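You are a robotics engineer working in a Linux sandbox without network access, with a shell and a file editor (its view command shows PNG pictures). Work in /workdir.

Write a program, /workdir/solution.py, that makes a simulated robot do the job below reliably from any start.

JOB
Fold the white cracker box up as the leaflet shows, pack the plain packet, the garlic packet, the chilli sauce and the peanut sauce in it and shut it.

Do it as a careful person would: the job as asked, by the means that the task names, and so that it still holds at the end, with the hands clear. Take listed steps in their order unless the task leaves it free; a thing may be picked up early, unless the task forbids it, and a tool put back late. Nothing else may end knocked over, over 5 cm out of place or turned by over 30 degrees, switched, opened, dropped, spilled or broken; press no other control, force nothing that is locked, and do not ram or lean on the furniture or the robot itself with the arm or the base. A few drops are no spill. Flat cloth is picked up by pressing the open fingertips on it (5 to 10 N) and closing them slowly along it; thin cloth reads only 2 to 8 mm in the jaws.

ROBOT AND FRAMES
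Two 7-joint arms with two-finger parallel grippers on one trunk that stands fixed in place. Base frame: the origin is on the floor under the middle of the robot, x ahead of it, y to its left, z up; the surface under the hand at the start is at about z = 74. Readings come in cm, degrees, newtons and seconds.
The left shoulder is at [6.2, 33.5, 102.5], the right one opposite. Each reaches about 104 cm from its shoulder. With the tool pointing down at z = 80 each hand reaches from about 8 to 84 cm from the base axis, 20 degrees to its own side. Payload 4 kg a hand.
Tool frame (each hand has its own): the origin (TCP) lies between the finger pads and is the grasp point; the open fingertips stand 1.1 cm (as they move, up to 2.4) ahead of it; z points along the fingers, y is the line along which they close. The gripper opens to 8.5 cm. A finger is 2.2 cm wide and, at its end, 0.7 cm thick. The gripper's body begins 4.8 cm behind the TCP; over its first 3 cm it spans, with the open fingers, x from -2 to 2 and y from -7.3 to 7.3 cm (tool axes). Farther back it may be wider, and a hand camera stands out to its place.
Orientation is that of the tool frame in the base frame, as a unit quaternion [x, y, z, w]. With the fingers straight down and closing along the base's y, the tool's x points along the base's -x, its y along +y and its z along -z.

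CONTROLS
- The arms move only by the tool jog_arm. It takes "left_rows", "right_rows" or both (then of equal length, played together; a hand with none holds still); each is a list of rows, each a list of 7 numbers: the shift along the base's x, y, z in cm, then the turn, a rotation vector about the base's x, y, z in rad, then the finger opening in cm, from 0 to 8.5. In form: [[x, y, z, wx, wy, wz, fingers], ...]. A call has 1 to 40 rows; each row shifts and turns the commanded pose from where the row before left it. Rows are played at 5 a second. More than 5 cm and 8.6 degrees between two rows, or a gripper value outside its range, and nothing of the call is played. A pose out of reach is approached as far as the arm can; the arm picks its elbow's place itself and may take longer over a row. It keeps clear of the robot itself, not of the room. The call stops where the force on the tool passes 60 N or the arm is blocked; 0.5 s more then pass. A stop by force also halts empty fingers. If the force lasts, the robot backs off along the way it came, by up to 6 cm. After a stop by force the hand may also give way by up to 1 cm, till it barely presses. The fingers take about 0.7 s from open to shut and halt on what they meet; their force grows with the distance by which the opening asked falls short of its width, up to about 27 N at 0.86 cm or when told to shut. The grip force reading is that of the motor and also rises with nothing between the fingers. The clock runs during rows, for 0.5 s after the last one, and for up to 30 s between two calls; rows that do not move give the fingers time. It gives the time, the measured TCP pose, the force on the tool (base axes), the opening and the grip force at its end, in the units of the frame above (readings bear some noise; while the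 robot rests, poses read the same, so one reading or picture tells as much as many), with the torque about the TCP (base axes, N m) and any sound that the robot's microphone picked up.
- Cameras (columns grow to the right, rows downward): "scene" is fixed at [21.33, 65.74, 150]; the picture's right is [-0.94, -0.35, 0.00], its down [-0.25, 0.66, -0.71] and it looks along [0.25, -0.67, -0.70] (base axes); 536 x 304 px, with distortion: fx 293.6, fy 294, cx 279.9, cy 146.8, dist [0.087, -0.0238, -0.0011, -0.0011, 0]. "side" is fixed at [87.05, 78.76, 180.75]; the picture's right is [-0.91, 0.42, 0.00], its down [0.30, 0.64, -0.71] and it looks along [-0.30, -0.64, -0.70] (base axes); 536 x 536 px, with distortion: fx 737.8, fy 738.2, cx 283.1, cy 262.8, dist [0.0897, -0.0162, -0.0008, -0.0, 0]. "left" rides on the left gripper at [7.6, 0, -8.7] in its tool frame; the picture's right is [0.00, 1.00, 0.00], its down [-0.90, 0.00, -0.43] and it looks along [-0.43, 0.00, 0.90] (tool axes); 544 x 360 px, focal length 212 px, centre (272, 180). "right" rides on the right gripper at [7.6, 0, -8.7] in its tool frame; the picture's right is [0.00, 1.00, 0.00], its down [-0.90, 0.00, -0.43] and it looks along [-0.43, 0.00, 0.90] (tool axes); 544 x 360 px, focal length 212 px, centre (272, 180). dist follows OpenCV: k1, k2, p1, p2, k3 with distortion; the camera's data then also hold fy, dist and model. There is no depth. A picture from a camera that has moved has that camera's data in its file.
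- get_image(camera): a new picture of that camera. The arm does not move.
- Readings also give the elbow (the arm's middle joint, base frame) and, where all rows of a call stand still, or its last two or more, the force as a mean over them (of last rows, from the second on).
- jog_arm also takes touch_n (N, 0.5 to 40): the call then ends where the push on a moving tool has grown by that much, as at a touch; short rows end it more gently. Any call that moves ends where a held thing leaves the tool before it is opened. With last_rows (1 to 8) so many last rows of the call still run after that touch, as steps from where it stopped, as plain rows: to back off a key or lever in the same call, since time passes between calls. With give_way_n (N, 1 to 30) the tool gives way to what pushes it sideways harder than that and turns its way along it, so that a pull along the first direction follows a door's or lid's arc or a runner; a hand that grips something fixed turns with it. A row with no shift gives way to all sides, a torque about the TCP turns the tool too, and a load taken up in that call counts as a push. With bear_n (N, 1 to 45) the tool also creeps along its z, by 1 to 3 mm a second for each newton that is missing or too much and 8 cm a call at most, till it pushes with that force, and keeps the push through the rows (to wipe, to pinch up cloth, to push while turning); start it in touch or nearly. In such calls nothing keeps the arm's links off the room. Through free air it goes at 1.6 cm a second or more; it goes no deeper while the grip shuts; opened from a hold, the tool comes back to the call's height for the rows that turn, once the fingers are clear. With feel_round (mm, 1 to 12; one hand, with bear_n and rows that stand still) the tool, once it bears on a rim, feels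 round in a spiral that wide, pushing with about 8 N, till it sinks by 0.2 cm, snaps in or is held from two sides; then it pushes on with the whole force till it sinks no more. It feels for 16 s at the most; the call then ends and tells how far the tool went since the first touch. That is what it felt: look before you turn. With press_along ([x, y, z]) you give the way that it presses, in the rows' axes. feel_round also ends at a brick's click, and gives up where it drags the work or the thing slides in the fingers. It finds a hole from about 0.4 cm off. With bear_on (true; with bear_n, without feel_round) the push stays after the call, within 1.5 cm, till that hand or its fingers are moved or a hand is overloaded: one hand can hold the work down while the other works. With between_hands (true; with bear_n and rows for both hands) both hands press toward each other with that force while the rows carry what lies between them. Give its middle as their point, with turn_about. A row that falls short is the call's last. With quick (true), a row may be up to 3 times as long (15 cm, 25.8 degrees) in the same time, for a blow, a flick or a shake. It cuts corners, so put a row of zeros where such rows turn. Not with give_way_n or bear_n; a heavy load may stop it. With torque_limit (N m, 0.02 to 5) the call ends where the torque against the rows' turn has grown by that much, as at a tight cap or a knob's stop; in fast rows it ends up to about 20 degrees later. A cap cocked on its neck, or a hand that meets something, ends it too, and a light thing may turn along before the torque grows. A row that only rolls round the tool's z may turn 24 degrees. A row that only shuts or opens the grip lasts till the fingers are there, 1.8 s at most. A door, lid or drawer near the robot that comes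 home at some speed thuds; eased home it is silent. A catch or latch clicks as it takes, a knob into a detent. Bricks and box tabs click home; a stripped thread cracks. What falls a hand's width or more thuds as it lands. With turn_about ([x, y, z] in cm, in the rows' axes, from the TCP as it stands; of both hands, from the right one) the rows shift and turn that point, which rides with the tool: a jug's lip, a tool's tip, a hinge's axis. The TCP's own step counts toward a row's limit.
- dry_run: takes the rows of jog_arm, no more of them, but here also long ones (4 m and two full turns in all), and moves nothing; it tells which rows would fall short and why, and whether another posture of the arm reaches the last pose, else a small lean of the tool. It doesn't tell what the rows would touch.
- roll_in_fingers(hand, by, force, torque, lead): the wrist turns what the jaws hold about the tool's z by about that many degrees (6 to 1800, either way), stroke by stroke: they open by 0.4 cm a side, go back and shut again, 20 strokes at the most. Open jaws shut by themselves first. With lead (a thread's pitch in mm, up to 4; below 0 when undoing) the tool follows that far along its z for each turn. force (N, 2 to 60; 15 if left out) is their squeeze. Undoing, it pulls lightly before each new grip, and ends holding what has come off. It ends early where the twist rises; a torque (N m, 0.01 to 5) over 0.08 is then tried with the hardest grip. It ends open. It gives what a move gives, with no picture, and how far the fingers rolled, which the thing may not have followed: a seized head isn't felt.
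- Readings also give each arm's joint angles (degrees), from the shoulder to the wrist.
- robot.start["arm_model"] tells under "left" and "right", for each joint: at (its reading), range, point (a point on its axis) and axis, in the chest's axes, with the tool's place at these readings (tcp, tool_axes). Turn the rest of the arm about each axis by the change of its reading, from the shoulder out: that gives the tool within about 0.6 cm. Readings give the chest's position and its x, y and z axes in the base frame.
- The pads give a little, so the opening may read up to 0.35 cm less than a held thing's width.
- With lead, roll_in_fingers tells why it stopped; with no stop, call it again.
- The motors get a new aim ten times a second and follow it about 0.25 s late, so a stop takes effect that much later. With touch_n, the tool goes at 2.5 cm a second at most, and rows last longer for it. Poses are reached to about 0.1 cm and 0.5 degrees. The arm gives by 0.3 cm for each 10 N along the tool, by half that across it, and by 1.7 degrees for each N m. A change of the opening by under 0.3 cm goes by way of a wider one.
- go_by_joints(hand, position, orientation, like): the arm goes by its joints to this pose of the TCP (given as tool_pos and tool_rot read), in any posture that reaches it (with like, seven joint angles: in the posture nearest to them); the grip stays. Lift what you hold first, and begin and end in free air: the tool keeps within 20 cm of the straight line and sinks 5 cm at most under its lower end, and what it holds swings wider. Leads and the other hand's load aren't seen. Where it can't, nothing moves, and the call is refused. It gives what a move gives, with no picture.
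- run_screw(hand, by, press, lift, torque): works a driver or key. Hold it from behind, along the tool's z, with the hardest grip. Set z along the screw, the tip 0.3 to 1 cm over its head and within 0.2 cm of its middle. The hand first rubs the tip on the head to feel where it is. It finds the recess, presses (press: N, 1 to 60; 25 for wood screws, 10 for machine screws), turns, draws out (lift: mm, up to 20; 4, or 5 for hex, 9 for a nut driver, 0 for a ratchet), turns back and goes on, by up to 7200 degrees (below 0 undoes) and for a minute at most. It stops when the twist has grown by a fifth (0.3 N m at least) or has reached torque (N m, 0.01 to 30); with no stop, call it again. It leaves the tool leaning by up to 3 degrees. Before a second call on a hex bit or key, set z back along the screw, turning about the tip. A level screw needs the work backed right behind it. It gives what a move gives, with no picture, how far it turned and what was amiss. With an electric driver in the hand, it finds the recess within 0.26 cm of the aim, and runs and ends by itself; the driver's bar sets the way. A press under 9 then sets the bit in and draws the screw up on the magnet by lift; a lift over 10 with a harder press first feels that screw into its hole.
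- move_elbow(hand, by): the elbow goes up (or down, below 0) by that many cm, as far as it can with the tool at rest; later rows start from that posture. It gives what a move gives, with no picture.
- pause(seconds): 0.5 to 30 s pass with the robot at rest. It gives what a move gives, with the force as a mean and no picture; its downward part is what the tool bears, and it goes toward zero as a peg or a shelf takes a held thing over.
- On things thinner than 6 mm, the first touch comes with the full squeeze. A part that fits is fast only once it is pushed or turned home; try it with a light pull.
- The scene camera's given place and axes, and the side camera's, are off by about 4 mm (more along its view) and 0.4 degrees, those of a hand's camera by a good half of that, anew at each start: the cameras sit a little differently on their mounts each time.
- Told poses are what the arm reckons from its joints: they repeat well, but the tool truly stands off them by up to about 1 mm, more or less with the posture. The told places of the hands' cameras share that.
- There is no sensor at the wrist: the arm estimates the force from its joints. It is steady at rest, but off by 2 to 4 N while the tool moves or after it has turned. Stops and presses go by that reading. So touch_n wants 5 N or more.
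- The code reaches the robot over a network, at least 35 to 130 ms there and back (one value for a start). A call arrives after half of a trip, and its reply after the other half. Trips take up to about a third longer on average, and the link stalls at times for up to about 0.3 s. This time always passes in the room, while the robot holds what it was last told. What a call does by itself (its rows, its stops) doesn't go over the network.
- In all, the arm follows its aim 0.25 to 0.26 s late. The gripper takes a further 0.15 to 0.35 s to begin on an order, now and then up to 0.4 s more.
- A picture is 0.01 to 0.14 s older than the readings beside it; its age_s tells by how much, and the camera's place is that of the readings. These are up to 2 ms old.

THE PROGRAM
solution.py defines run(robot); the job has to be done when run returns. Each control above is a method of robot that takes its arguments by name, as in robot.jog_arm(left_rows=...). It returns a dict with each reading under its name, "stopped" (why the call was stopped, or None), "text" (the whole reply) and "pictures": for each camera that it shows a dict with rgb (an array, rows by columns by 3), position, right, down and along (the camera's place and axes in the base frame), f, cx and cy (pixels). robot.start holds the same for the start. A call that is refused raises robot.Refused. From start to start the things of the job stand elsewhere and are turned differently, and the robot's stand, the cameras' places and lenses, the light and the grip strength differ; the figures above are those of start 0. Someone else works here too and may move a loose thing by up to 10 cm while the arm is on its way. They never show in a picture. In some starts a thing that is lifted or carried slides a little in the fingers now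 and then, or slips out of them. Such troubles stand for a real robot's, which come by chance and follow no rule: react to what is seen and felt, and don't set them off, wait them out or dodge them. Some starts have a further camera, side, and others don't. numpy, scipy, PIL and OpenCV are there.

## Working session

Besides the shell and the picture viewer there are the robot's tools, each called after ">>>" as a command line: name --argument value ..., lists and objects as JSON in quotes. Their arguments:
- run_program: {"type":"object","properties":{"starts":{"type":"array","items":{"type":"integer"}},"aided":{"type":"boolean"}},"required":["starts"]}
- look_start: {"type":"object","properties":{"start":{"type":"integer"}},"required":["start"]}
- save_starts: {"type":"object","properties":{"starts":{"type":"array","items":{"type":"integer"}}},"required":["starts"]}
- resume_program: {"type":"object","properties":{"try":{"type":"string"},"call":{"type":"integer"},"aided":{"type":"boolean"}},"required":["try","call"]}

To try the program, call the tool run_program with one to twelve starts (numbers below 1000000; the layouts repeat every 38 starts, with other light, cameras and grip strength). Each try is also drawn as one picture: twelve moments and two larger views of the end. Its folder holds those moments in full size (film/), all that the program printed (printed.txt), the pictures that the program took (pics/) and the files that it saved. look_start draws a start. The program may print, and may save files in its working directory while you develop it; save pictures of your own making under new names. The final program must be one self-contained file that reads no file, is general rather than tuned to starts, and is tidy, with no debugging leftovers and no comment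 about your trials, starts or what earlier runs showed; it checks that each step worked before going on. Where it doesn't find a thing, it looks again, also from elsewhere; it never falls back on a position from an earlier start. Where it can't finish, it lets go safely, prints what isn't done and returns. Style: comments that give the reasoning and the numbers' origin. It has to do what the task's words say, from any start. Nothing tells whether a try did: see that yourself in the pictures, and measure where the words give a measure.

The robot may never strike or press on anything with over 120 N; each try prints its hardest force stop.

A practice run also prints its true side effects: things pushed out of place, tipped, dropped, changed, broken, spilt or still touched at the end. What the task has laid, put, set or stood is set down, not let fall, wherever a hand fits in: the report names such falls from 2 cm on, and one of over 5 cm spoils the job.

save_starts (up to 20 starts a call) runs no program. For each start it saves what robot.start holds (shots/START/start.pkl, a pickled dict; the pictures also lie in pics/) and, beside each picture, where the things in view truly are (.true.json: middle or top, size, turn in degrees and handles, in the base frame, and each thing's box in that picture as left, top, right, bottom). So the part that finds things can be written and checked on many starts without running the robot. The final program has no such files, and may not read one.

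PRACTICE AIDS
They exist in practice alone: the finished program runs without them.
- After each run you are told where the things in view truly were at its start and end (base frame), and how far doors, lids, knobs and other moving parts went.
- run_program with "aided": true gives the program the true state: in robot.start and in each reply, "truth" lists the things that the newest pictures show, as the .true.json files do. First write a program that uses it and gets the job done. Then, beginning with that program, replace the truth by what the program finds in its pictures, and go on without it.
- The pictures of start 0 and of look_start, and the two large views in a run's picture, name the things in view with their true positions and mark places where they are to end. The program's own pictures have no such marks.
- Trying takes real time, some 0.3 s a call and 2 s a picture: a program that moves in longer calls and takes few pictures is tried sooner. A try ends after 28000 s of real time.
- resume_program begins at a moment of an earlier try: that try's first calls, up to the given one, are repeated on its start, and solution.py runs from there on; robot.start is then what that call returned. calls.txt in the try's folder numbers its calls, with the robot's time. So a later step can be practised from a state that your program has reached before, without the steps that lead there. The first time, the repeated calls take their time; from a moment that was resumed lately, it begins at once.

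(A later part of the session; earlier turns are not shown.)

```bash
cd /workdir && cat src/50_fold.py
```

```text
# ---------------------------------------------------------------------------------------
# Folding, in the leaflet's order. Fingertip paths follow from the panels' measures above
# and the finger's size; forces lie a little over those that the creases are felt to bear.
# ---------------------------------------------------------------------------------------

SPRING_BACK = 0.6   # a crease comes to rest at this share of the angle it was held at for 5 s
BENT_BACK = -42.0   # rest angle of an ear that met the floor while its side was folded over
NEAR_EDGE = (-9.6, -8), (-9.6, 8), (-8, 26)     # of the box's floor and lid


class Folder(Bench):
    """Whatever is to stand up is first folded far over, and then left to spring back."""

    def lift_edge(self, hand, crease, outward, length, rot, force):
        """Raise a flat panel: a fingertip pushes on its edge, so that it stands up like a strut."""
        arms, start = self.arms, crease + outward * (length + FINGER_HALF + 0.7)
        arms.jog(hand, self.at(start + UP * 9, rot), self.at(start + UP * 0.6, rot))
        arms.jog(hand, self.at(start - UP * 0.05, rot), step=0.4)
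        self.press(hand, force + self.attempt, -outward, still=5)
        foot = self.tip(hand) - outward * length
        arc = [foot + length * (outward * c + UP * s)
               for c, s in map(cs, range(3, 43, 3))]
        self.press(hand, force + self.attempt, -outward, *(self.at(point, rot) for point in arc))
        self.leave(hand, outward * 4.2 + UP)

    def fold_over(self, hand, crease, outward, length, rot, to, radius, force):
        """Go under a raised panel, push it over and keep it there, by a force if one is given."""
        arms = self.arms

        def against_edge(angle):
            c, s = cs(angle)
            return (crease + outward * (length * c + CARD / 2 * s + FINGER_HALF)
                    + UP * np.interp(angle, (40, 88), (0.6, radius)))

        def on_back(angle):
            c, s = cs(angle)
            return (crease + outward * (radius * c + CARD / 2 * s + FINGER_HALF)
                    + UP * (radius * s + CARD / 2 * (1 - c)))
        first = against_edge(0) + outward * 0.4
        path = [first + UP * min(8, self.tip(hand)[2] - first[2]), first,
                *map(against_edge, np.arange(25, 91, 9)), *map(on_back, np.linspace(100, to, 8))]
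        arms.jog(hand, *(self.at(point, rot) for point in path))
        if force:
            c, s = cs(to)
            self.press(hand, force, UP * c - outward * s, still=28)
        else:
            arms.wait(6)
        self.leave(hand, UP * 2.5 + outward * 0.6)
        arms.jog(hand, self.at(self.tip(hand) + UP * 2 + outward * 1.5, rot),
                 self.at(crease + outward * 2 + UP * 7, rot))

    def stand_up(self, name, hand, hold_at, lift_y, fold_y, length, lift, to, radius, force):
        """Fold a side, a wing or the flap with one hand, while the other one holds."""
        crease, outward = PANELS[name][1:3]
        rot, side = upright(-np.abs(outward)), self.side(hand)
        lift_at, fold_at = crease + EY * lift_y, crease + EY * fold_y
        lookout = vec(lift_at[0] / 4, side * max(side * hold_at[1] + 8, side * lift_at[1] - 3), 20)
        self.release()
        self.station(hand, lookout, rot, then=[self.at(lift_at + outward * 7, rot),
                                               self.at(fold_at - outward * 3, rot)])
        self.hold(OTHER[hand], *hold_at, outward)
        if self.attempt:
            self.look(hand, name)
        if self.angles.get(name, 0) < 25:
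            self.lift_edge(hand, lift_at, outward, length, rot, lift)
        self.fold_over(hand, fold_at, outward, length, rot, to, radius, force)
        ears = [other for other in PANELS if PANELS[other][0] == name]
        expected = {name: SPRING_BACK * to, **dict.fromkeys(ears, BENT_BACK)}
        self.angles.update(expected)
        self.station(hand, lookout, rot)
        self.look(hand, name)
        if self.angles[name] < 0.72 * expected[name]:
            self.angles.update(dict.fromkeys(ears, 0.0))
            raise Trouble('the panel does not stand up')

    def fold_side(self, first):
        """Whichever side can be folded where the blank lies comes first."""
        s = FAR if first == self.remote else NEAR
        x = -7 if first and self.remote else 0
        self.stand_up(('side', s), 'left', (x, -2), lift_y=0, fold_y=4, length=SIDE_LEN, lift=21,
                      to=160, radius=3.8, force=25)

    def fold_wing(self, s):
        hold_y, lift_y, fold_y = (26.5, 22.5, 17.5) if self.remote else (15, 19, 24.5)
        self.stand_up(('wing', s), 'left', (0, hold_y), lift_y, fold_y, length=WING_LEN, lift=21,
                      to=167, radius=3.2, force=12)
        # Seen from above, a change of this angle looks just like a shift of the box.
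        self.angles['wing', s] = SPRING_BACK * 167
        self.springy.remove(('wing', s))

    def fold_flap(self):
        """The flap must rest a little short of square: its spring is what keeps the lid shut."""
        self.stand_up('flap', self.aft, (0, 14.5), lift_y=0, fold_y=0, length=FLAP_LEN, lift=23,
                      to=146, radius=3.2, force=None)

    def turn_remote(self, by, spots, reaches, borne):
        """Turn a remote box, by its far side, to a heading off that of the right arm."""
        x, y, _ = self.frame.origin - self.arms.chain['right'].shoulder
        goal = self.best_place(spots, reaches + [('left', SIDE_X, 3)], borne,
                               np.degrees(np.arctan2(y, x)) + by)
        self.drag('left', vec(SIDE_X, 3, 2), -EY, goal)

    def place_for_walls(self):
        """The first side is the handle to bring the other one and the ears within easy reach."""
        if self.remote:
            spots = [(-16.5, 0, 3), (-16.5, 4, 3), (-16.3, 10, 2.2), (16.3, 10, 2.2)]
            reaches = [('left', x, y) for x, y, _ in spots] + [('right', -3, -19)]
            return self.turn_remote(-95, spots, reaches, [(-9.6, -3), (9.6, -3)])
        spots = [(16.5, 0, 3), (16.5, 4, 3), (0, -20.5, 2.5), (21, -10, 1.5)]
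        spots += [(s * 16.3, y, 2.2) for s in (NEAR, FAR) for y in (-10, 10)]
        reaches = [('left', 17, 0), ('left', 16.5, 10), ('left', -16.5, 10), ('left', 0, 19),
                   ('right', 16.5, -10), ('right', -16.5, -10), ('right', 0, -27)]
        goal = self.best_place(spots, reaches, NEAR_EDGE, self.table.frame.yaw, from_wall=51)
        self.drag('left', vec(-SIDE_X, 3, 2), -EY, goal)

    def place_for_front(self):
        """A remote box is turned with its lid to the right arm, and the hands change parts."""
        if self.remote:
            spots = [(-16.3, -10, 2.2), (16.3, -10, 2.2), (0, -20.5, 2.5), (0, -27, 0)]
            reaches = [('left', x, y) for x, y, _ in spots] + [('right', 0, 20)]
            self.turn_remote(75, spots, reaches, [(-9.6, 8), (9.6, 8)])
            self.fore, self.aft = 'left', 'right'

    def place_for_lid(self):
        """The box slides into the room that its front has left, away from the racks."""
        spots = [(s * 15.5, y, 3) for s in (NEAR, FAR) for y in (19, 24.5)]
        spots += [(x, 39, 3) for x in (-7, 0, 7)] + [(0, -11, 2)]
        reaches = [('left', 16, 19), ('left', -16, 21)]
        if self.remote:
            return self.turn_remote(80, spots, reaches + [('right', 0, 31)], [(0, 27)])
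        spots += [(s * 9, y, 3.5) for s in (NEAR, FAR) for y in (-8, 0)]
        goal = self.best_place(spots, reaches + [('left', -9, 34), ('right', 6, 4)], NEAR_EDGE,
                               self.table.frame.yaw, from_wall=44)
        self.drag('right', vec(0, -7.8, 2), EX, goal)

    def place_for_packing(self):
        """A remote box is turned back, with its front to the right arm."""
        if self.remote:
            self.fore, self.aft = 'right', 'left'
            spots = [(x, y, 3.5) for x in (-9, 0, 9) for y in (-11, 0, 21, 31)]
            reaches = [('left', -9, 21), ('left', -3, -3), ('left', 0, 34), ('right', 0, -14)]
            self.turn_remote(-70, spots, reaches, [(-4, -8.2), (4, -8.2)])

    def fold_ear(self, end, s):
        """Sweep an ear round its upright crease, 3.6 from it and low, where the side is stiff.

        The front ears go only so far that they still lie against the front wall afterwards.
        """
        name = end + ' ear', s
        hand, to = (self.aft, 155) if end == 'back' else (self.fore, 145)
        arms, outward, endward = self.arms, EX * s, EY * self.side(hand)
        rot = upright(-EX * self.side(hand))
        crease = outward * SIDE_X + endward * EAR_Y
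        lookout = endward * (9 - self.attempt) + outward * (3 + self.attempt) + UP * 20

        def on_back(angle):
            # The ear's tip would scrape on the card and catch in a slot in the floor, so the
            # finger rises all the while and, by friction, takes it up.
            c, s = cs(angle)
            along, inner = endward * c - outward * s, -endward * s - outward * c
            clear = CARD / 2 + np.abs(inner) @ (FINGER_HALF, 0.9, 0)
            height = np.interp(angle, (10, 112, 140), (0.8, 2.9, 1.3))
            return crease + 3.6 * along - clear * inner + height * UP
        if s == NEAR or self.attempt:
            self.release()
            self.station(hand, lookout, rot,
                         then=[self.at(endward * 10 + EX * x, rot) for x in (-16, 16)])
            self.hold(OTHER[hand], 0, -3 * self.side(hand))
        # Folding the side over has bent the ear outwards, so the finger starts far out.
        first, last = crease + outward * 6.6 + endward * 2.2 + UP, on_back(to)
        arms.jog(hand, self.at(first + UP * 7.8, rot), self.at(first, rot))
        # A free ear pushes back with 2 to 5 N.
        if arms.jog(hand, *(self.at(on_back(angle), rot) for angle in np.linspace(-30, to, 12)),
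                    touch_n=16):
            self.angles[name] = 45.0
            raise Trouble('the ear has caught on something')
        arms.wait(4.5)
        arms.jog(hand, self.at(last - outward * 1.5 + UP, rot),
                 self.at(last - outward * 2 + UP * 7.5, rot))
        self.angles[name] = SPRING_BACK * to
        self.station(hand, lookout, rot)
        if (ear_angle(self.look(hand), self.frame, self.angles, name) or 0) < 65:
            raise Trouble('the ear is not in')

    def lift_front(self, rot):
        """Lift the front by its edge, so that the outer one of its two top creases gives.

        That crease has to give first, or the inner wall would later come down on the ears. It
        bears only a little more than the inner one, and only while the push is light and flat:
        so the finger takes hold with 17 N, and its path lets that sink to 10 as the edge rises.
        """
        arms, inward = self.arms, self.frame.rot.apply(EY)
        start = EY * (TABS_Y - FINGER_HALF - 0.7)
        arms.jog(self.fore, self.at(start + UP * 9, rot), self.at(start + UP * 0.6, rot))
        # The tip presses on the table: unless it is as low as the card's lower face, it rides off.
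        arms.jog(self.fore, self.at(start - UP * 0.25, rot), step=0.4, still=2)
        idle, shift = arms.force(self.fore), 1.3
        for _ in range(3):
            arms.jog(self.fore, arms.aim[self.fore].moved(inward * shift), step=0.4, still=2)
            lack = 17 + (arms.force(self.fore) - idle) @ inward
            shift = min(lack / STIFFNESS[1], 1.0)
            if abs(lack) < 1.5:
                break
        foot = arms.aim[self.fore]
        path = (0, 1.2), (0.1, 2.2), (0.22, 3.2), (0.5, 4.2), (1.2, 4.9), (2, 5.2)
        arms.jog(self.fore, *(foot.moved(inward * y + UP * z) for y, z in path), step=0.35, still=5)

    def raise_front(self):
        """With the edge still on it, the finger slides under the front and takes it upright."""
        rot = upright(EY)

        def under(y, z, lean):
            return self.at((0, y, z), turn(EX, lean) * rot, offset=EX * FINGER_HALF)
        self.station(self.fore, (0, -12, 20), upright(EX))
        self.hold(self.aft, 0, 3, -EY)
        self.station(self.fore, (0, -14, 18), rot, then=[under(-19, 1, 0), under(-15, 1, 20)])
        self.lift_front(rot)
        path = [under(-14.9, 4.2, 8), under(-14.4, 3.7, 18)]
        for angle in (38, 46, 54, 62, 70, 80, 90, 98):
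            (c, s), radius = cs(angle), np.interp(angle, (40, 60), (7.2, 7.8))
            path.append(under(FRONT_Y - radius * c, CARD / 2 + radius * s,
                              np.interp(angle, (40, 90), (20, 0))))
        self.arms.jog(self.fore, *path, under(-12, 8.5, 0), under(-16, 10, 0))
        self.angles.update(front=38, top=20)
        self.station(self.fore, (0, -19, 19), upright(EX),
                     then=[self.finger(-17, 5), self.finger(-4, 5, 32), self.finger(-5, 1)])
        self.look(self.fore, 'front')
        if self.angles['front'] < 22:
            self.angles['top'] = 0
            raise Trouble('the front wall did not come up')

    def finger(self, y, z, lean=0.0, opening=0.0, back=0.0, x=0.0):
        """The hand across the front wall, with the inner finger's pad or back at a point."""
        return self.at((x, y, z), turn(EX, lean) * upright(EX), opening, -EY * (opening / 2 + back))

    def tip_front(self):
        """Push the front upright and on, till the inner wall lies level under the fingertips."""
        finger = self.finger
        arc = [(FRONT_Y - 7.8 * c, CARD / 2 + 7.8 * s)
               for c, s in map(cs, (45, 55, 65, 75, 85, 95, 102))]
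        self.arms.jog(self.fore, *(finger(y, z, back=FINGER_BACK) for y, z in (
            (-19, 11), (-17, 5.6), *arc, (-5.5, 7.6), (-4.5, 7.0), (-3.8, 6.3), (-3.5, 5.7))))
        # The inner finger stays on the inner wall. The other one has to be out beyond the front
        # wall, however late the gripper is, before the hand leans and takes it down.
        self.arms.jog(self.fore, *(finger(-4.2, 5.8, 0, gap / 2) for gap in range(1, 12)), still=3)
        self.arms.jog(self.fore, finger(-4.2, 5.7, 8, 5.6), finger(-4.1, 5.6, 16, 5.6),
                      finger(-4, 5.4, 24, 5.4))

    def catch_front(self):
        """A front that has sprung back is bent like a hook: the open hand goes round it."""
        def behind_wall(y, z, lean):
            return self.finger(*(vec(y, z) + 8.5 * vec(*cs(lean))), lean, 8.5)
        self.arms.jog(self.fore, behind_wall(-12.8, 11, 10), still=4)
        self.arms.jog(self.fore, behind_wall(-12.8, 2.2, 10), behind_wall(-8.5, 2.6, 10),
                      behind_wall(-8.3, 3.4, 30), step=1.0)
        self.arms.jog(self.fore, self.finger(-3.6, 6.3, 32, 5.6), step=0.4, still=3)

    def roll_front(self):
        """Tip the inner wall down over the ears, between both pads."""
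        def pinching(angle):
            (c, s), radius = cs(angle), np.interp(angle, (40, 90), (3.3, 2.9))
            inner = vec(-7.3 + radius * c + CARD / 2 * s, 4.9 - radius * s + CARD / 2 * c)
            span = inner - (-8.0, min(2.3, inner[1]))
            return self.finger(*inner, np.degrees(np.arctan2(span[1], span[0])), np.hypot(*span))
        self.arms.jog(self.fore, self.finger(-4, 5.1, 32, 5.1), still=1)
        for angles in ((8, 16, 24), (32, 40, 48), (56, 64, 72)):
            self.arms.jog(self.fore, *map(pinching, angles))

    def seat_front(self, x):
        """Only a pinch close to the floor brings the tabs over their slots; a push sinks them."""
        arms, finger, rot = self.arms, self.finger, upright(EX)
        # The call does not end at the wide point. To make up a small lack, the gripper would swing
        # 1.3 wider there, and the inner wall could spring up between the pads like a strut.
        arms.jog(self.fore, *(finger(-5, z, 0, 3.3, x=x) for z in (1.8, 1.2, 0.7, 0.6, 0.55)),
                 finger(-6.2, 0.55, 0, 2.1, x=x), still=2)
        # The tabs scrape over the floor till the creases have crept; a pull upwards eases them.
        for y, z in zip([-7.7] * 5 + [-8, -8.3, -8.3], [0.5, 0.5, 0.6, 0.75] + [0.9] * 4):
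            if 3.8 * CARD < arms.pose(self.fore).opening < 3.4:
                arms.jog(self.fore, finger(y, z, x=x), still=6)
        # Front wall and inner wall, with the ears' room between them, are 3 to 4 cards thick.
        layers = arms.pose(self.fore).opening / CARD
        loose = min(layers * CARD + 2.2, 8.5)
        arms.jog(self.fore, arms.aim[self.fore].moved(opening=loose), still=3)
        arms.jog(self.fore, arms.aim[self.fore].moved(UP * 8.5))
        if layers < 2:
            self.angles.update(top=20, inner=0)
            raise Trouble('the fingers missed the inner wall')
        if layers > 5:
            raise Trouble('the inner wall has jammed')
        arms.jog(self.fore, self.at((x, -7.7, 8), rot), self.at((x, -7.7, 5.8), rot), still=3)
        self.press(self.fore, 30, DOWN, still=10)
        self.leave(self.fore, UP * 4)

    def lock_front(self):
        """Roll the front wall over the ears till both its tabs have clicked into the floor."""
        arms = self.arms
        if self.attempt:
            self.station(self.fore, (0, -19, 19), upright(EX))
            self.hold(self.aft, 0, 3)
        else:
            arms.heard = ''
        if 'click' not in arms.heard:
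            if self.angles.get('inner'):
                self.catch_front()
            else:
                self.tip_front()
            self.angles.update(front=50, top=56, inner=45)  # should it spring back
            self.roll_front()
            self.seat_front(0)
        if 'click' in arms.heard:
            self.angles.update(front=90.0, top=90.0, inner=90.0)
        for x in (-TAB_X, TAB_X):
            if arms.heard.count('click') == 1:
                arms.jog(self.fore, *(self.finger(-4.5, z, 0, 5, x=x) for z in (8, 3)))
                self.seat_front(x)
        if arms.heard.count('click') < 2:
            raise Trouble('the tabs did not click into their slots')
        locked = ['front', 'top', 'inner'] + [(name, s) for s in (NEAR, FAR)
                                              for name in ('side', 'front ear')]
        self.angles.update(dict.fromkeys(locked, 90.0))
        self.springy -= set(locked)
        self.release()

    def raise_lid(self):
        """Bring the back wall up, with the lid, by the near wing; the front wall is held down."""
        arms, rot = self.arms, self.leaning('right', 28)

        def grip(angle, opening):
            # The pads keep the wing's inward lean. The wrist cannot follow the whole swing, so
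            # the wing turns a little between them.
            along = turn(EX, angle) * turn(EY, 9) * turn(EX, -0.3 * angle - 24) * upright(-EY)
            return self.at((-8.75, *lid_point(angle, 0, 7.5, 2.9)), along, opening, DOWN)
        self.release()
        self.station('left', (-4, 24, 18), turn(EX, -24) * upright(-EY),
                     then=[grip(0, 0), grip(70, 0)])
        self.station('right', (2, -12, 18), rot)
        self.look('right')
        self.pin('right', 30 * DOWN,
                 self.at((3, -7.9, WALL_TOP + 0.4), rot, offset=EX * FINGER_HALF))
        self.look('left')
        first = self.angles.get('back', 0)
        arms.jog('left', grip(first, 2.5).moved(UP * 6), grip(first, 2.5))
        arms.jog('left', grip(first, 0), still=3)
        arms.jog('left', *(grip(angle, 0) for angle in np.linspace(first, 70, 13)[1:]))
        arms.wait(5)
        arms.jog('left', grip(70, 2.5), still=3)
        arms.jog('left', arms.aim['left'].moved(arms.aim['left'].rot.apply(DOWN) * 5 + UP * 3))
        self.angles['back'] = 24     # where the wall, with the lid on it, comes to rest
        self.release()
        self.station('left', (-2, 16, 28), upright(-EY))
        self.look('left', 'back')
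        if self.angles['back'] < 15:
            raise Trouble('the back wall did not come up')

    def shut(self):
        """The left fingers push the lid up from behind and then down from above."""
        arms, rot, guide = self.arms, self.leaning('left', 25), self.leaning('right', 8)
        back = self.angles['back']

        def pushing(angle):
            return self.at((0, *lid_point(angle, 0, 12.5, -CARD / 2)), rot,
                           offset=-EX * FINGER_HALF)

        def closing(angle):
            return self.at((0, *lid_point(90, angle, 10, -CARD / 2)), rot,
                           offset=EX * np.interp(angle, (60, 70), (-FINGER_HALF, FINGER_HALF)))
        self.station('left', (-2, 27, 26), rot, then=[pushing(30), closing(90)])
        self.station('right', (0, -10, 22), guide)
        self.look('right')
        # The finger that holds the front wall down stands 0.6 proud of its inner face, twice
        # what the box's place may be off, so that the flap slides down it into the box.
        self.pin('right', 25 * DOWN,
                 self.at((0, -6.75, WALL_TOP + 0.65), guide, offset=-EX * FINGER_HALF))
        end = vec(0, *lid_point(back - 5, 0, FLAP_Y - LID_Y))
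        arms.jog('left', self.at(end + (0, 3, 6), rot), self.at(end + (0, 2.5, -1.5), rot),
                 *map(pushing, np.linspace(back - 10, 90, 9)))
        for angles in ((8, 16, 24, 32, 40, 48, 56), (60, 64, 68, 72, 76, 80)):
            arms.jog('left', *map(closing, angles))
        self.holding = None
        self.leave('right', UP * 2.5 - EY * 0.5)
        self.leave('right', UP * 3 - EY * 6)
        arms.jog('left', *map(closing, (83, 86, 88, 90, 92)))
        self.press('left', 20, DOWN, still=5)
        arms.wait(8)
        # Only the flap's friction holds the lid: let go at once, it would fly up by some degrees.
        self.leave('left', UP * 3.4, step=0.2)
        self.angles.update(back=88, lid=92)
        self.springy -= {'back', 'flap'}
        self.park('left')
        # Only from the side does a gaping lid stand out against the table.
        self.station('right', (-13, -4, 18), upright(-EY))
        arms.wait(5)
        self.look('right', 'lid')
        if self.angles['lid'] < 85:     # a gap of over 1.5 at the front
            raise Trouble('the lid has sprung open')
```

```bash
cd /workdir && cat src/60_pack.py src/90_run.py
```

```text
# ---------------------------------------------------------------------------------------
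# Packing.
# ---------------------------------------------------------------------------------------

# Two rows, with a finger's room between them, and clear of where wings and flap come down.
SLOTS = {PLAIN: (-2.7, 4.1), GARLIC: (-2.7, -2.6), CHILLI: (5.2, 3.5), PEANUT: (5.2, -2.7)}
GRIP_HEIGHT = 1.4   # of the fingertips above a thing's foot
WORLD = Frame(0, 0, 0)


def hand_balls(opening):
    """Balls (x, y, z, radius) that cover the hand, in tool axes from between the fingertips."""
    balls = [(7.6, 0, -11.5, 3), (0, 0, -16, 4.8), (0, 0, -24, 4.8), (0, 0, -32, 6)]
    finger = (0.3, -0.5, 0.6), (0.3, -1.7, 0.6), (0.7, -3, 1), (1.2, -5.5, 1.6)
    for s in (-1, 1):
        balls.append((0, s * 2.6, -10.5, 3.8))
        balls += [(x, s * (opening / 2 + out), z, radius)
                  for x in (-0.5, 0.5) for out, z, radius in finger]
    return np.array(balls)


class Grip(NamedTuple):
    heading: float  # of the camera's side of the hand
    pitch: float    # lean about the closing line
    roll: float     # lean to the side
    along: float    # from the thing's middle towards the heading
    opening: float

    def rot(self):
        return turn(UP, self.heading) * turn(EX, self.roll) * turn(EY, self.pitch) * upright(EX)

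    def point(self):
        """Where the fingertips are, from the middle of the thing's foot."""
        return vec(*self.along * vec(*cs(self.heading)), GRIP_HEIGHT)


class Packer(Folder):
    def within(self, pose):
        x, y, _ = self.frame.local((*pose[:2], 0))
        return abs(x) < SIDE_X and abs(y) < BACK_Y

    def inside(self, name):
        return self.within(self.goods[name])

    def foot(self, name):
        return vec(*self.goods[name][:2], CARD * self.inside(name))

    def in_slot(self, name):
        """Whether a thing lies in the box, close enough to its slot to hinder nothing."""
        if name not in self.goods:
            return False
        corners = self.frame.local(outline(name, self.goods[name]))
        off = self.frame.local((*self.goods[name][:2], 0))[:2] - SLOTS[name]
        return (np.abs(off).max() < 1.3 and np.abs(corners[:, 0]).max() < 8.6
                and corners[:, 1].min() > -6.4)

    def crowding(self, name):
        """A function that gives the cost of having the fingertips at a point: how deep the hand
        then reaches into anything but the thing named, and how far the arm is stretched. A grip
        that has one of the box's walls between the fingers is out of the question."""
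        room = self.table.room(least=11)
        near = [np.linspace(faces, np.roll(faces, 1, 1), 40).reshape(-1, 3)
                for faces in card_faces(self.frame, self.angles).values()]
        for other in set(self.goods) - {name}:
            corners = outline(other, self.goods[other]) + UP * (GOODS_HEIGHT - 0.5)
            near += [np.linspace(a, b, 40 // len(corners), endpoint=False)
                     for a, b in zip(corners, np.roll(corners, 1, 0))]
        near = cKDTree(np.concatenate(near))

        def crowding(point, rot, opening):
            point, balls = WORLD.world(point), hand_balls(opening)
            tips = point + np.outer((-0.5, 0.5), rot.apply(EY * opening))
            if point[2] < TABLE_Z + WALL_TOP and self.within(tips[0]) != self.within(tips[1]):
                return np.inf
            centres = point + rot.apply(balls[:, :3])
            _, from_wall, height = self.table.frame.local(centres).T
            gaps = np.array([near.query(centres)[0] - 0.4, from_wall - 1.5, height,
                             # The leaflet leans back, and so leaves more room higher up.
                             room(centres) + 0.5 * height]) - balls[:, 3]
            stretch = self.arms.chain[self.packer].stretch(Pose(point, rot))
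            return 12 * (np.minimum(gaps, 0) ** 2).sum() + max(0, stretch - 69) ** 2
        return crowding

    def plan_grip(self, name):
        """The grip that keeps the hand clear of everything round a thing, with the least lean.

        A lean about the closing line is kept till the thing is set down. A sideways lean is not,
        and it costs more, since the pads then hold the thing by its edges.
        """
        arms, foot, crowding = self.arms, self.foot(name), self.crowding(name)
        headings = self.goods[name][2] + vec(0, 180) if name in PACKETS else range(0, 360, 15)
        options = []
        for choice in product(headings, (0, -10, 10, -20, 20, -30, 30), (0, -8, 8, -16, 16),
                              (0, -1.6, 1.6, -3.2, 3.2) if name in PACKETS else [0], (7.0, 6.0)):
            grip = Grip(*choice)
            options.append((crowding(foot + grip.point(), grip.rot(), grip.opening)
                            + (grip.pitch / 16) ** 2 + (grip.roll / 5.5) ** 2
                            + (grip.along / 3) ** 2 + 7 - grip.opening, grip))
        best, least = None, np.inf
        for cost, grip in sorted(options)[:60]:
            for way in (0, 180):
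                twist = abs(wrap(self.frame.yaw + way - grip.heading))
                if cost < least and twist < 140:
                    down = grip._replace(heading=way, roll=0)
                    # Towards the near side, the back ear stands in the finger's way.
                    total = cost + twist / 90 + (name == PLAIN) * max(0, -down.point()[0])
                    total += arms.posture(self.packer, self.gripping(foot, grip),
                                          [self.in_box(name, down)])[0]
                    if total < least:
                        best, least = (grip, down), total
        if best is None:
            raise Trouble(f'the hand cannot get at the {name}')
        return best

    def gripping(self, foot, grip, opening=8.5, back=0.0):
        """The hand round a thing whose foot is given in the base frame, or so far back from it."""
        return self.at(foot + grip.point(), grip.rot(), opening, UP * back, WORLD)

    def in_box(self, name, down, opening=5.0):
        return self.at(vec(*SLOTS[name], CARD) + down.point(), down.rot(), opening)

    def notice(self, name):
        """Update where the goods round one of them are, from higher up if it is not seen."""
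        arms, base = self.arms, self.foot(name)[2]
        home = arms.aim[self.packer]
        for shift in ((0, 0, 0), (-3, 3, 5)):
            if any(shift):
                arms.jog(self.packer, home.moved(shift))
            found = self.goods_in(arms.view(self.packer), self.goods[name], 14, base)
            if any(shift):
                arms.jog(self.packer, home)
            self.goods.update((other, pose) for other, pose in found.items()
                              if other == name or not self.within(self.goods.get(other, pose)))
            if name in found:
                return
        del self.goods[name]
        raise Trouble(f'the {name} is not where it was')

    def approach(self, name):
        """Bring the hand over a thing, with a last look from close by. Should it or a neighbour
        have been moved, the grip is planned anew. Gives the grips to take it and to set it down."""
        for _ in range(3):
            known, (grip, down) = dict(self.goods), self.plan_grip(name)
            self.station(self.packer, self.foot(name) + UP * 17, grip.rot(), 8.5, frame=WORLD,
                         then=[self.gripping(self.foot(name), grip), self.in_box(name, down)])
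            for close in (False, True):
                self.notice(name)
                changes = {other: np.abs(wrap(pose - known.get(other, pose + 9), 180))
                           for other, pose in self.goods.items()}
                if any((change > (1.5, 1.5, 12)).any() for change in changes.values()):
                    break
                twist = wrap(self.goods[name][2] - known[name][2], 180)
                aligned = grip._replace(heading=grip.heading + twist)
                if close:
                    return aligned, down
                self.arms.jog(self.packer, self.gripping(self.foot(name), aligned, back=6.6))
        raise Trouble(f'the things round the {name} do not lie still')

    def grasp(self, name, pose, width, back):
        """Feel the way down to a pose from so far back along the fingers, and close them."""
        arms = self.arms
        arms.jog(self.packer, pose.moved(pose.rot.apply(DOWN) * back), still=2)
        if arms.jog(self.packer, pose, step=0.5, touch_n=10):
            raise Trouble(f'a finger met something beside the {name}')
        # Asking for 0.9 less than the width gives the full grip; the pads give up to 0.35.
        arms.jog(self.packer, pose.moved(opening=width - 0.9), still=5)
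        if abs(arms.pose(self.packer).opening - width) > 0.65:
            raise Trouble(f'the {name} is not between the fingers')
        arms.carrying, self.taken_at = name, pose.position

    def carry(self, name, down):
        """Bring the thing over its slot, no higher than it takes to pass goods and walls."""
        arms, start = self.arms, self.arms.aim[self.packer]
        end = self.in_box(name, down, arms.pose(self.packer).opening)
        spin, path = (end.rot * start.rot.inv()).as_rotvec(), []
        for share in np.linspace(0, 1, 14):
            position = start.position + share * (end.position - start.position)
            outside = np.maximum(np.abs(self.frame.local(position)[:2]) - (10, 8.5), 0)
            # 1.2 over the goods, and 1.3 over the walls from where a packet's end may meet them.
            lift = np.interp(np.linalg.norm(outside), (7, 10), (6.4, 4.6))
            rot = Rot.from_rotvec(spin * np.clip((share - 0.25) / 0.6, 0, 1)) * start.rot
            path.append(Pose(position + UP * lift, rot, start.opening))
        arms.jog(self.packer, *path, step=2.5, swing=6)
        return end.moved(opening=start.opening)

    def set_down(self, name, down):
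        arms, end = self.arms, self.carry(name, down)
        if not arms.holds(self.packer):
            raise Trouble(f'the {name} has slipped out')
        arms.jog(self.packer, end, step=0.5, touch_n=6)
        if arms.pose(self.packer).position[2] > end.position[2] + 1.5:
            # It has met a wall or a neighbour: see whether the box is still where it was.
            arms.jog(self.packer, end.moved(UP * 7))
            self.fit(arms.view(self.packer))
            end = self.carry(name, down)
            arms.jog(self.packer, end, step=0.5, touch_n=8)
        self.let_go()

    def inspect(self, *awaited):
        """See which goods lie in the box, from up to three places, as lids glare from some."""
        expected = {*awaited, *filter(self.inside, self.goods)}
        missing = set(expected)
        rot = self.frame.rot.inv() * self.arms.aim[self.packer].rot
        camera = np.sign(rot.apply(EX)[0]) * EX
        for place in (vec(0, -1, 21), vec(0, 3, 19) - 7 * camera, vec(0, -6, 23) + 2 * camera):
            self.station(self.packer, place, upright(camera), 8.5)
            view = self.look(self.packer)
            found = self.goods_in(view, self.frame.origin, 10, CARD)
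            found = {name: pose for name, pose in found.items()
                     if name in expected and self.within(pose)}
            self.goods.update(found)
            missing -= set(found)
            if not missing:
                break
        for name in missing:
            self.goods.pop(name, None)

    def free_spot(self, near):
        """A place on the table's right part with 10 of room round it, or as much as there is."""
        taken = [faces[1] for faces in card_faces(self.frame, self.angles).values()]
        room = self.table.room(taken + [outline(*item) for item in self.goods.items()], least=11)
        spots = self.table.frame.world(list(product(range(12, 33, 2), range(14, 45, 2), [0])))
        worth = np.minimum(room(spots), 10) - np.linalg.norm((spots - near)[:, :2], axis=1) / 20
        return WORLD.local(spots[worth.argmax()])

    def plan_righting(self, name, pose, lie, width):
        """The hand's path from taking a tipped or leaning thing to setting it on a free spot.

        A cup falls back on its foot from up to 50 off upright, a packet on a face from up to 56;
        30 to 35 are left to that, so that the hand need not lean far.
        """
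        middle, crowding = vec(*pose[:2], lie.height), self.crowding(name)
        spot, takes, options = self.free_spot(middle) + UP * 2.6, [], []
        length = (turn(UP, pose[2]) * turn(lie.axis, lie.tilt)).apply(
            3 * EX if name in PACKETS else 0.5 * UP)
        for way, pitch, along, play in product((0, 180), range(-30, 31, 10), (-1, 0, 1),
                                               (2.6, 1.8, 1.1)):
            rot = Grip(pose[2] + way + 90 * (name in CUPS), pitch, 0, 0, 0).rot()
            point = middle + along * length
            takes.append((crowding(point, rot, width + play) + crowding(point, rot, width)
                          + (pitch / 20) ** 2 + abs(along) + 2 * (2.6 - play) ** 2,
                          self.at(point, rot, width + play, frame=WORLD)))
        axis = turn(UP, pose[2]).apply(lie.axis)
        tilts = {90: (55, -55), 83: (55,)}.get(lie.tilt, [lie.tilt])
        for (cost, take), tilt, spin in product(sorted(takes, key=itemgetter(0))[:40], tilts,
                                                range(-90, 91, 30)):
            rot = turn(UP, spin) * turn(axis, -tilt) * take.rot
            put = self.at(spot, rot, width - 0.9, frame=WORLD)
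            # With the wrist near the shoulder, a turn of the hand would swing the elbow about.
            cramped = max(0, 42 - self.arms.chain[self.packer].stretch(put))
            cost += (crowding(spot, rot, width + 0.9) + cramped ** 2 / 10 + abs(spin) / 60
                     + 5 * (1 + rot.apply(UP)[2]))
            options.append((cost, [take, Pose(take.position + UP * 7, take.rot, put.opening),
                                   Pose(put.position + UP * 7, take.rot, put.opening),
                                   put.moved(UP * 4), put]))
        for cost, path in sorted(options, key=itemgetter(0))[:60]:
            # Up to 4, the joints stay some 10 from their ends and the arm clear of the wall.
            if cost < np.inf and self.arms.posture(self.packer, path[0], path[1:])[0] < 4:
                return path
        raise Trouble(f'the arm has no room to turn the {name}')

    def turn_upright(self, name, pose, lie):
        """Take a tipped or leaning thing to a free spot and set it there the right way up."""
        width = GOODS_HEIGHT if lie.tilt == 90 else breadth(name)
        take, *way, put = self.plan_righting(name, pose, lie, width)
        self.station(self.packer, (*pose[:2], 18), take.rot, take.opening, [take, *way], WORLD)
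        self.grasp(name, take, width, 7)
        self.arms.jog(self.packer, *way, step=2, swing=5)
        self.arms.jog(self.packer, put.moved(DOWN), step=0.5, touch_n=6)
        self.let_go()
        return put.position * (1, 1, 0)

    def set_right(self, name):
        """See how a thing lies that was lost on the way, as one of the walls may have tipped it.
        It counts as fallen, and is not picked up in the usual way, as long as it is seen tipped."""
        for _ in range(2):
            self.inspect()
            place, views = self.fallen[name], []
            for offset in ((-7, 0, 18), (0, -12, 21), (0, 12, 21), (5, 0, 18)):
                self.station(self.packer, place + offset, upright(EX), 8.5, frame=WORLD)
                views.append(self.arms.view(self.packer))
            contrast, pose, lie = find_fallen(views, self.table.colour[self.packer], name, place,
                                              self.frame)
            self.goods.pop(name, None)
            if contrast < 0.5:      # a true match has 0.7 or more: seek it all over the table
                break
            if lie.flat():
                self.goods[name] = pose
                break
            self.fallen[name] = self.turn_upright(name, pose, lie)
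        else:
            raise Trouble(f'the {name} does not stay upright')
        del self.fallen[name]

    def pack(self, name):
        if self.packer == 'right' and self.tip('left')[1] < 25:
            self.park('left', 28)
        if name in self.fallen:
            self.set_right(name)
        if self.attempt or not any(map(self.inside, self.goods)):
            self.inspect(*{name} - set(self.goods))
        if name not in self.goods:
            self.seek([name])
        if name not in self.goods:
            raise Trouble(f'the {name} is not to be seen')
        if self.in_slot(name):
            return
        grip, down = self.approach(name)
        if not self.in_slot(name):      # seen from close by, it may lie well after all
            pose = self.gripping(self.foot(name), grip, breadth(name))
            self.grasp(name, pose.moved(opening=grip.opening), breadth(name), 4.2)
            del self.goods[name]
            self.set_down(name, down)
            self.inspect(name)
        if not self.in_slot(name):
            raise Trouble(f'the {name} does not lie in its place')

    def check_goods(self):
        """The last look into the box has shown all four; one that was pushed is put back."""
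        for name in SLOTS:
            if not self.in_slot(name):
                self.pack(name)


def steps(job):
    """(what it does, the method, its arguments), in the order of the leaflet and the job."""
    return [('find the blank', job.survey),
            ('fold the first side up', job.fold_side, True),
            ('slide the blank within reach', job.place_for_walls),
            ('fold the second side up', job.fold_side, False),
            ('fold the near back ear in', job.fold_ear, 'back', NEAR),
            ('fold the far back ear in', job.fold_ear, 'back', FAR),
            ('bring the front within reach', job.place_for_front),
            ('fold the near front ear in', job.fold_ear, 'front', NEAR),
            ('fold the far front ear in', job.fold_ear, 'front', FAR),
            ('raise the front wall', job.raise_front),
            ('roll the front wall over and lock it', job.lock_front),
            ('make room for the lid', job.place_for_lid),
            ('fold the far wing up', job.fold_wing, FAR),
            ('fold the near wing up', job.fold_wing, NEAR),
            ('fold the flap up', job.fold_flap),
            ('bring the box within reach', job.place_for_packing),
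            ('raise the back wall and the lid', job.raise_lid),
            *((f'pack the {name}', job.pack, name) for name in SLOTS),
            ('check the goods', job.check_goods),
            ('shut the lid', job.shut)]


def perform(job, todo):
    """Each step checks itself; one that fails is begun anew from a fresh look."""
    for index, (what, method, *arguments) in enumerate(todo):
        for job.attempt in range(ATTEMPTS):
            try:
                method(*arguments)
                break
            # A picture that shows nothing of use leaves a fit without data, hence the others.
            except (Trouble, ValueError, LookupError, cv2.error) as trouble:
                print(f'Could not {what}: {trouble}.')
                job.back_off()
        else:
            print('Not done:', '; '.join(step[0] for step in todo[index:]) + '.')
            return
    print('The box is folded, packed and shut.')


def run(robot):
    job = Packer(robot)
    perform(job, steps(job))
```

```bash
cd /workdir && cat src/26_goods.py src/24_table.py
```

```text
# ---------------------------------------------------------------------------------------
# The goods. Colours are (warmth, redness) less those of the wood, as read off pictures.
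# ---------------------------------------------------------------------------------------

PLAIN, GARLIC, CHILLI, PEANUT = 'plain packet', 'garlic packet', 'chilli sauce', 'peanut sauce'
PACKETS, CUPS = (PLAIN, GARLIC), (CHILLI, PEANUT)
GOODS_HEIGHT = 3.4
PACKET_HALF = vec(5.0, 2.5)
CUP_RADIUS = 2.4


def breadth(name):
    return 2 * (PACKET_HALF[1] if name in PACKETS else CUP_RADIUS)


def packet_corners(pose, base=0.0):
    corners = [(x, y, base + z) for x in (-1, 1) for y in (-1, 1) for z in (0, GOODS_HEIGHT)]
    return Frame(*pose).world(np.array(corners) * (*PACKET_HALF, 1))


def outline(name, pose):
    """Corners of a polygon round one of the goods on the table."""
    if name in PACKETS:
        return packet_corners(pose)[[0, 2, 6, 4]]
    return Frame(*pose).world([(*vec(*cs(a)) * CUP_RADIUS, 0) for a in range(0, 360, 30)])


def patches(view, wood, name):
    """Outlines, in pixels, of what may be the yellow or the green packet.

    Shadows beside a packet take on its colour, and glare bleaches it, so no one threshold does.
    """
    warmth, redness, light = np.moveaxis(np.nan_to_num(view.colour - wood), -1, 0)
    hue = (light > -1.8) & (warmth > 0.15 if name == PLAIN else warmth < -0.1)
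    plain, strong = hue & (redness < -0.13), hue & (redness < -0.24)
    glare = (light > 0.45) | (warmth < -0.35) & (light > -0.3)
    for mask in (plain, strong, plain | glare):
        mask = cv2.morphologyEx(mask.astype(np.uint8), cv2.MORPH_OPEN, np.ones((2, 2)),
                                anchor=(0, 0))
        mask = cv2.morphologyEx(mask, cv2.MORPH_CLOSE, np.ones((7, 7)))
        for contour in cv2.findContours(mask, cv2.RETR_EXTERNAL, cv2.CHAIN_APPROX_NONE)[0]:
            inside = cv2.fillPoly(np.zeros_like(mask), [contour], 1) > 0
            if inside.sum() > 70 and plain[inside].mean() > 0.4:
                yield contour[:, 0] + 0.75


def find_packet(view, wood, name, base=0.0):
    """(pose, doubt) of a packet; doubt is the misfit of its outline in cm."""
    eye = view.place()[0]
    ways = np.array([cs(angle) for angle in range(0, 360, 10)]).T
    best = None, np.inf
    for pixels in patches(view, wood, name):
        rays = view.rays(pixels)
        if rays[:, 2].max() > -0.2:
            continue
        flat = behind(eye, eye + rays, TABLE_Z + base + 0.7 * GOODS_HEIGHT)[:, :2]
        middle, (first, second), yaw = cv2.minAreaRect(flat.astype(np.float32))
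        extent = (pixels @ ways).max(0)
        scale = np.linalg.norm(eye - (*middle, TABLE_Z)) / view.focal[0]

        def misses(pose):
            corners = np.nan_to_num(view.project(packet_corners(pose, base)))
            return ((corners @ ways).max(0) - extent) * scale
        fit = least_squares(misses, (*middle, yaw + 90 * (second > first)), x_scale=(1, 1, 10),
                            loss='soft_l1', f_scale=0.2)
        doubt = np.sqrt(np.mean(fit.fun ** 2))
        if doubt < min(best[1], 1.5):
            best = vec(*fit.x[:2], wrap(fit.x[2], 180)), doubt
    return best


def find_cups(view, wood, around, span, base=0.0):
    """{name: pose} of the cups within `span` of a point, found by their white rims."""
    step = 0.2
    offsets = np.arange(-span, span + 0.01, step)
    grid = np.dstack(np.meshgrid(around[0] + offsets, around[1] + offsets,
                                 TABLE_Z + base + GOODS_HEIGHT, indexing='ij'))
    colour = view.at(grid) - wood
    white = (colour[..., 2] - colour[..., 0]).astype(np.float32)
    rows, columns = np.indices(white.shape, np.float32)

    def ring(values, radius):
        return np.array([cv2.remap(values, columns + np.float32(s * radius / step),
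                                   rows + np.float32(c * radius / step), cv2.INTER_LINEAR,
                                   borderValue=np.nan) for c, s in map(cs, range(0, 360, 18))])
    rim = np.max([ring(white, CUP_RADIUS - inset) for inset in (0.05, 0.2, 0.35)], axis=0)
    lid = cv2.blur(np.nan_to_num(colour, nan=-9).astype(np.float32), (13, 13))
    # A rim is about 0.7 whiter than the wood round it. In front of the box or the wall it stands
    # out only from its own lid, by 0.5 to 1.3; as print may too, that counts only where expected.
    expected = bool(base) | (np.linalg.norm(grid[..., :2] - around[:2], axis=2) < 1.5)
    found = {}
    for beside, least, where in ((0.5, 0.25, not base), (-0.9, 0.35, expected)):
        rise = np.nan_to_num(rim - ring(white, CUP_RADIUS + beside))
        # It must stand out nearly all round, and its lid must be red or brown, not a dark gap.
        score = np.percentile(rise, 20, axis=0) * where
        score[(lid < (-0.3, -0.07, -0.65)).any(2)] = 0
        while score.max() > least:
            i, j = np.unravel_index(score.argmax(), score.shape)
            apart = np.hypot(rows - i, columns - j) * step
            weight = np.clip(rise.mean(0) - 0.7 * rise[:, i, j].mean(), 0, None) * (apart < 0.8)
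            middle = (grid[..., :2] * weight[..., None]).sum((0, 1)) / weight.sum()
            name = CHILLI if lid[i, j, 1] > 0.1 else PEANUT     # about 0.28 and 0.0
            found.setdefault(name, vec(*middle, 0))
            score[apart < 2 * CUP_RADIUS - 0.4] = 0
    return found


def find_goods(view, wood, around, span, base=0.0):
    """{name: pose} of the goods that a view shows whole."""
    found = find_cups(view, wood, around, span, base)
    for name in PACKETS:
        pose, doubt = find_packet(view, wood, name, base)
        if doubt < 0.6:
            # In glare, the spiral that is printed on a packet looks like a cup's rim.
            found = {other: place for other, place in found.items() if other in PACKETS
                     or (np.abs(Frame(*pose).local(place)[:2]) > PACKET_HALF).any()}
            found[name] = pose
    return found


class Lie(NamedTuple):
    """How a thing that has slipped out of the fingers may come to rest."""
    height: float           # of its middle; 0.15 over the table's, as it may lie in the box
    tilt: float = 0.0
    axis: tuple = (1, 0, 0)     # of the tilt, in the thing's own frame

    def flat(self):
        return self.height < 2


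# Upright; on its side, which for a tapered cup is 83; with one end on a wall; on other goods.
LIES = {PACKETS: (Lie(1.85), Lie(2.65, 90), Lie(4.0, 30, (0, 1, 0)), Lie(5.4)),
        CUPS: (Lie(1.85), Lie(2.35, 83), Lie(5.4))}


def edge_pairs(name):
    """Pairs of points (on, beside) along a packet's edges or a cup's rim, from the thing's middle.

    Each comes with two normals. It shows a contrast where just one of them points to the eye.
    """
    pairs, half = [], vec(*PACKET_HALF, GOODS_HEIGHT / 2)
    if name in PACKETS:
        for i, s, t, along in product(range(3), (-1, 1), (-1, 1), (-0.7, 0, 0.7)):
            third, first, second = np.roll(np.eye(3), i, 0) * ((along,), (s,), (t,))
            edge, out = (first + second + third) * half, 0.3 * (first + second)
            pairs += [(edge - out, edge + out, *normals)
                      for normals in ((first, second), (second, first))]
    else:
        for out in (vec(*cs(angle), 0) for angle in range(0, 360, 20)):
            rim = out * (CUP_RADIUS - 0.1) + UP * (half[2] - 0.1)
            pairs += [(rim, rim - UP - 0.1 * out, out, -out), (rim, rim - 0.7 * out, UP, DOWN)]
    return np.array(pairs)


def find_fallen(views, wood, name, around, box):
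    """(contrast, pose, lie) of a thing that may lie anyhow near a point, in or beside the box."""
    pairs, maps = edge_pairs(name), []
    for view in views:
        warmth, redness, light = np.moveaxis(np.nan_to_num(view.colour - wood), -1, 0)
        if name in PACKETS:
            hue = (warmth > 0.15 if name == PLAIN else warmth < -0.1) * np.clip(-redness, 0, 0.2)
            maps.append((hue * 5, hue * 5))
        else:
            # The rim is only 3 pixels wide. Beside it must lie this cup's sauce, red or brown.
            white = np.clip(light - warmth, -1, 1)
            other = (warmth < -0.3) | (redness < -0.07) | ((redness > 0.1) != (name == CHILLI))
            maps.append((cv2.dilate(white, np.ones((3, 3))), np.where(other, 1, white)))

    def from_walls(points):
        return np.abs((np.abs(box.local(points)[:, :2]) - (SIDE_X, BACK_Y)).max(1))

    def contrasts(lie, middle, heading, shifts):
        rot = turn(UP, heading) * turn(lie.axis, lie.tilt)
        on, beside, first, second = np.moveaxis(pairs @ rot.as_matrix().T, 1, 0)
        places, total = middle + shifts[:, None], 0
        for view, both in zip(views, maps):
            to_eye = unit(view.place()[0] - middle)
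            shown = (first @ to_eye > (0.3 if name in CUPS else 0)) & (second @ to_eye < 0)
            pixels = [np.nan_to_num(view.project(places + points[shown]) - 0.25, nan=-9)
                      for points in (on, beside)]
            inner, outer = (cv2.remap(values.astype(np.float32), at.astype(np.float32), None,
                                      cv2.INTER_LINEAR) for values, at in zip(both, pixels))
            total += np.clip(inner - outer, 0, 0.7).mean(1) / 0.7
        if name in CUPS and lie.tilt:
            # Brown sauce is much like wood, and a wall's edge like a rim. What tells the way that
            # a cup lies is that it topples off a wall lid first.
            total *= from_walls(middle + shifts + 2 * rot.apply(UP)) > np.maximum(
                from_walls(middle + shifts), 1.3) + 1
        return total / len(views)

    def match(lie):
        """First the best of a wide search, then the middle of the plateau round it."""
        middle, headings = vec(*around[:2], TABLE_Z + lie.height), np.arange(0, 360, 15)
        wide, close = (np.array(list(product(steps, steps, [0])))
                       for steps in (np.linspace(-11, 11, 56), np.linspace(-0.8, 0.8, 17)))
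        scores = np.array([contrasts(lie, middle, heading, wide) for heading in headings])
        i, j = np.unravel_index(scores.argmax(), scores.shape)
        middle, headings = middle + wide[j], headings[i] + np.arange(-15, 16, 3)
        scores = np.array([contrasts(lie, middle, heading, close) for heading in headings])
        weights = np.clip(scores - scores.max() + 0.08, 0, None)
        middle += np.average(close, 0, weights.sum(0))
        return scores.max(), vec(*middle[:2], np.average(headings, 0, weights.sum(1))), lie
    # What lies flat may match another lie about as well. What is tipped matches 0.25 better so.
    return max(map(match, LIES[PACKETS if name in PACKETS else CUPS]),
               key=lambda found: found[0] + 0.15 * found[2].flat())


class Table:
    """What the views have shown of the table: free wood, its near edge and its right end."""

    def __init__(self):
        self.colour = {}    # camera: the wood's colour, taken from a ring round the blank
        self.free, self.card, self.clutter = np.zeros((3, *MAP_X.shape), bool)
        self.frame = None   # at the corner where the near edge meets the wall, x along the wall
        self.likeness = []

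    def add(self, view, frame, over_racks=False):
        seen, card = view.at(MAP), footprint(frame, {})
        known = np.isfinite(seen[..., 0])
        ring = seen[(grown(card, 5) > grown(card, 1.5)) & known]
        if len(ring) > (400 if view.camera in self.colour else 100):
            self.colour[view.camera] = np.median(ring, 0)
        self.card = grown(card, 1) > 0
        if view.camera in self.colour:
            off = cv2.blur(np.nan_to_num(seen - self.colour[view.camera]), (3, 3))
            known = (grown(1 - known.astype(np.uint8), 0.5) | grown(card, 1)) == 0
            # Shadows are warmer and darker. The floor is as warm as the table, but redder.
            wood = (np.abs(off - (0.1, 0, -0.2)) < (0.3, 0.04, 0.9)).all(2)
            self.free |= known & wood
            # Beyond the lid stand racks of thin posts, between which every cell shows wood in
            # some view. There one view from close above is enough to count a cell as taken.
            if over_racks:
                beyond = self.frame.local(MAP)[..., 1] > self.frame.local(frame.world(EY * 24))[1]
                self.clutter = known & ~wood & beyond
            likeness = np.exp(-((off / (0.25, 0.04, 0.8)) ** 2).sum(2))
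            self.likeness.append(np.where(known, likeness, np.nan))

    def find_borders(self, frame):
        """The two square lines at which the views agree best that the wood ends."""
        slopes = np.nansum([np.gradient(v) for v in self.likeness], axis=0)
        cells = MAP[..., :2] - frame.origin[:2]
        close = np.linalg.norm(cells, axis=2) < 70
        cells, slopes, free = cells[close], slopes[:, close].T, self.free[close]

        def border(normal, near, far, top=None):
            bins = np.arange(-far, -near, MAP_STEP)
            weights = slopes @ normal * (1 if top is None else top)
            rise = np.histogram(cells @ normal, bins, weights=weights)[0]
            rise = np.convolve(rise, (1, 2, 3, 3, 3, 2, 1), 'same') / 3
            if top is not None:     # a row of goods makes a line too, but has wood beyond it
                beyond = np.histogram(cells[top & free] @ normal + 3, bins)[0].cumsum()
                rise *= np.exp(-beyond * MAP_STEP ** 2 / 200)
            return rise.max(), bins[rise.argmax()] + MAP_STEP / 2
        best = 0
        for heading in frame.yaw + np.arange(-40, 41):
            inward, leftward = vec(*cs(heading)), vec(*cs(heading + 90))
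            first, edge = border(inward, 6, 32)
            second, end = border(leftward, 25, 65, cells @ inward > edge)
            if first + second > best:
                best = first + second
                self.frame = Frame(*(frame.origin[:2] + edge * inward + end * leftward), heading)

    def top(self):
        return self.frame.local(MAP)[..., 0] > 1.5

    def wood(self):
        return (self.free | self.card) & self.top()

    def room(self, outlines=(), least=2.0):
        """A function that gives the distance of points from whatever stands on the table
        and is at least so wide."""
        top = self.top()

        def without_specks(mask, size):
            return cv2.morphologyEx(mask.astype(np.uint8), cv2.MORPH_OPEN, np.ones((size, size)))
        # The racks' wooden feet reach about 3 beyond their posts.
        taken = without_specks(top & ~self.wood(), int(least / MAP_STEP))
        taken |= grown(without_specks(top & self.clutter, 2), 3)
        taken[self.card] = 0
        taken |= paint(outlines)
        field = (cv2.distanceTransform(1 - taken, cv2.DIST_L2, 5)
                 - cv2.distanceTransform(taken, cv2.DIST_L2, 5)) * MAP_STEP

        def room(points):
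            cells = np.round((points[..., :2] - MAP[0, 0, :2]) / MAP_STEP).astype(int)
            cells = cells.clip(0, np.array(field.shape) - 1)
            return field[cells[..., 0], cells[..., 1]]
        return room
```

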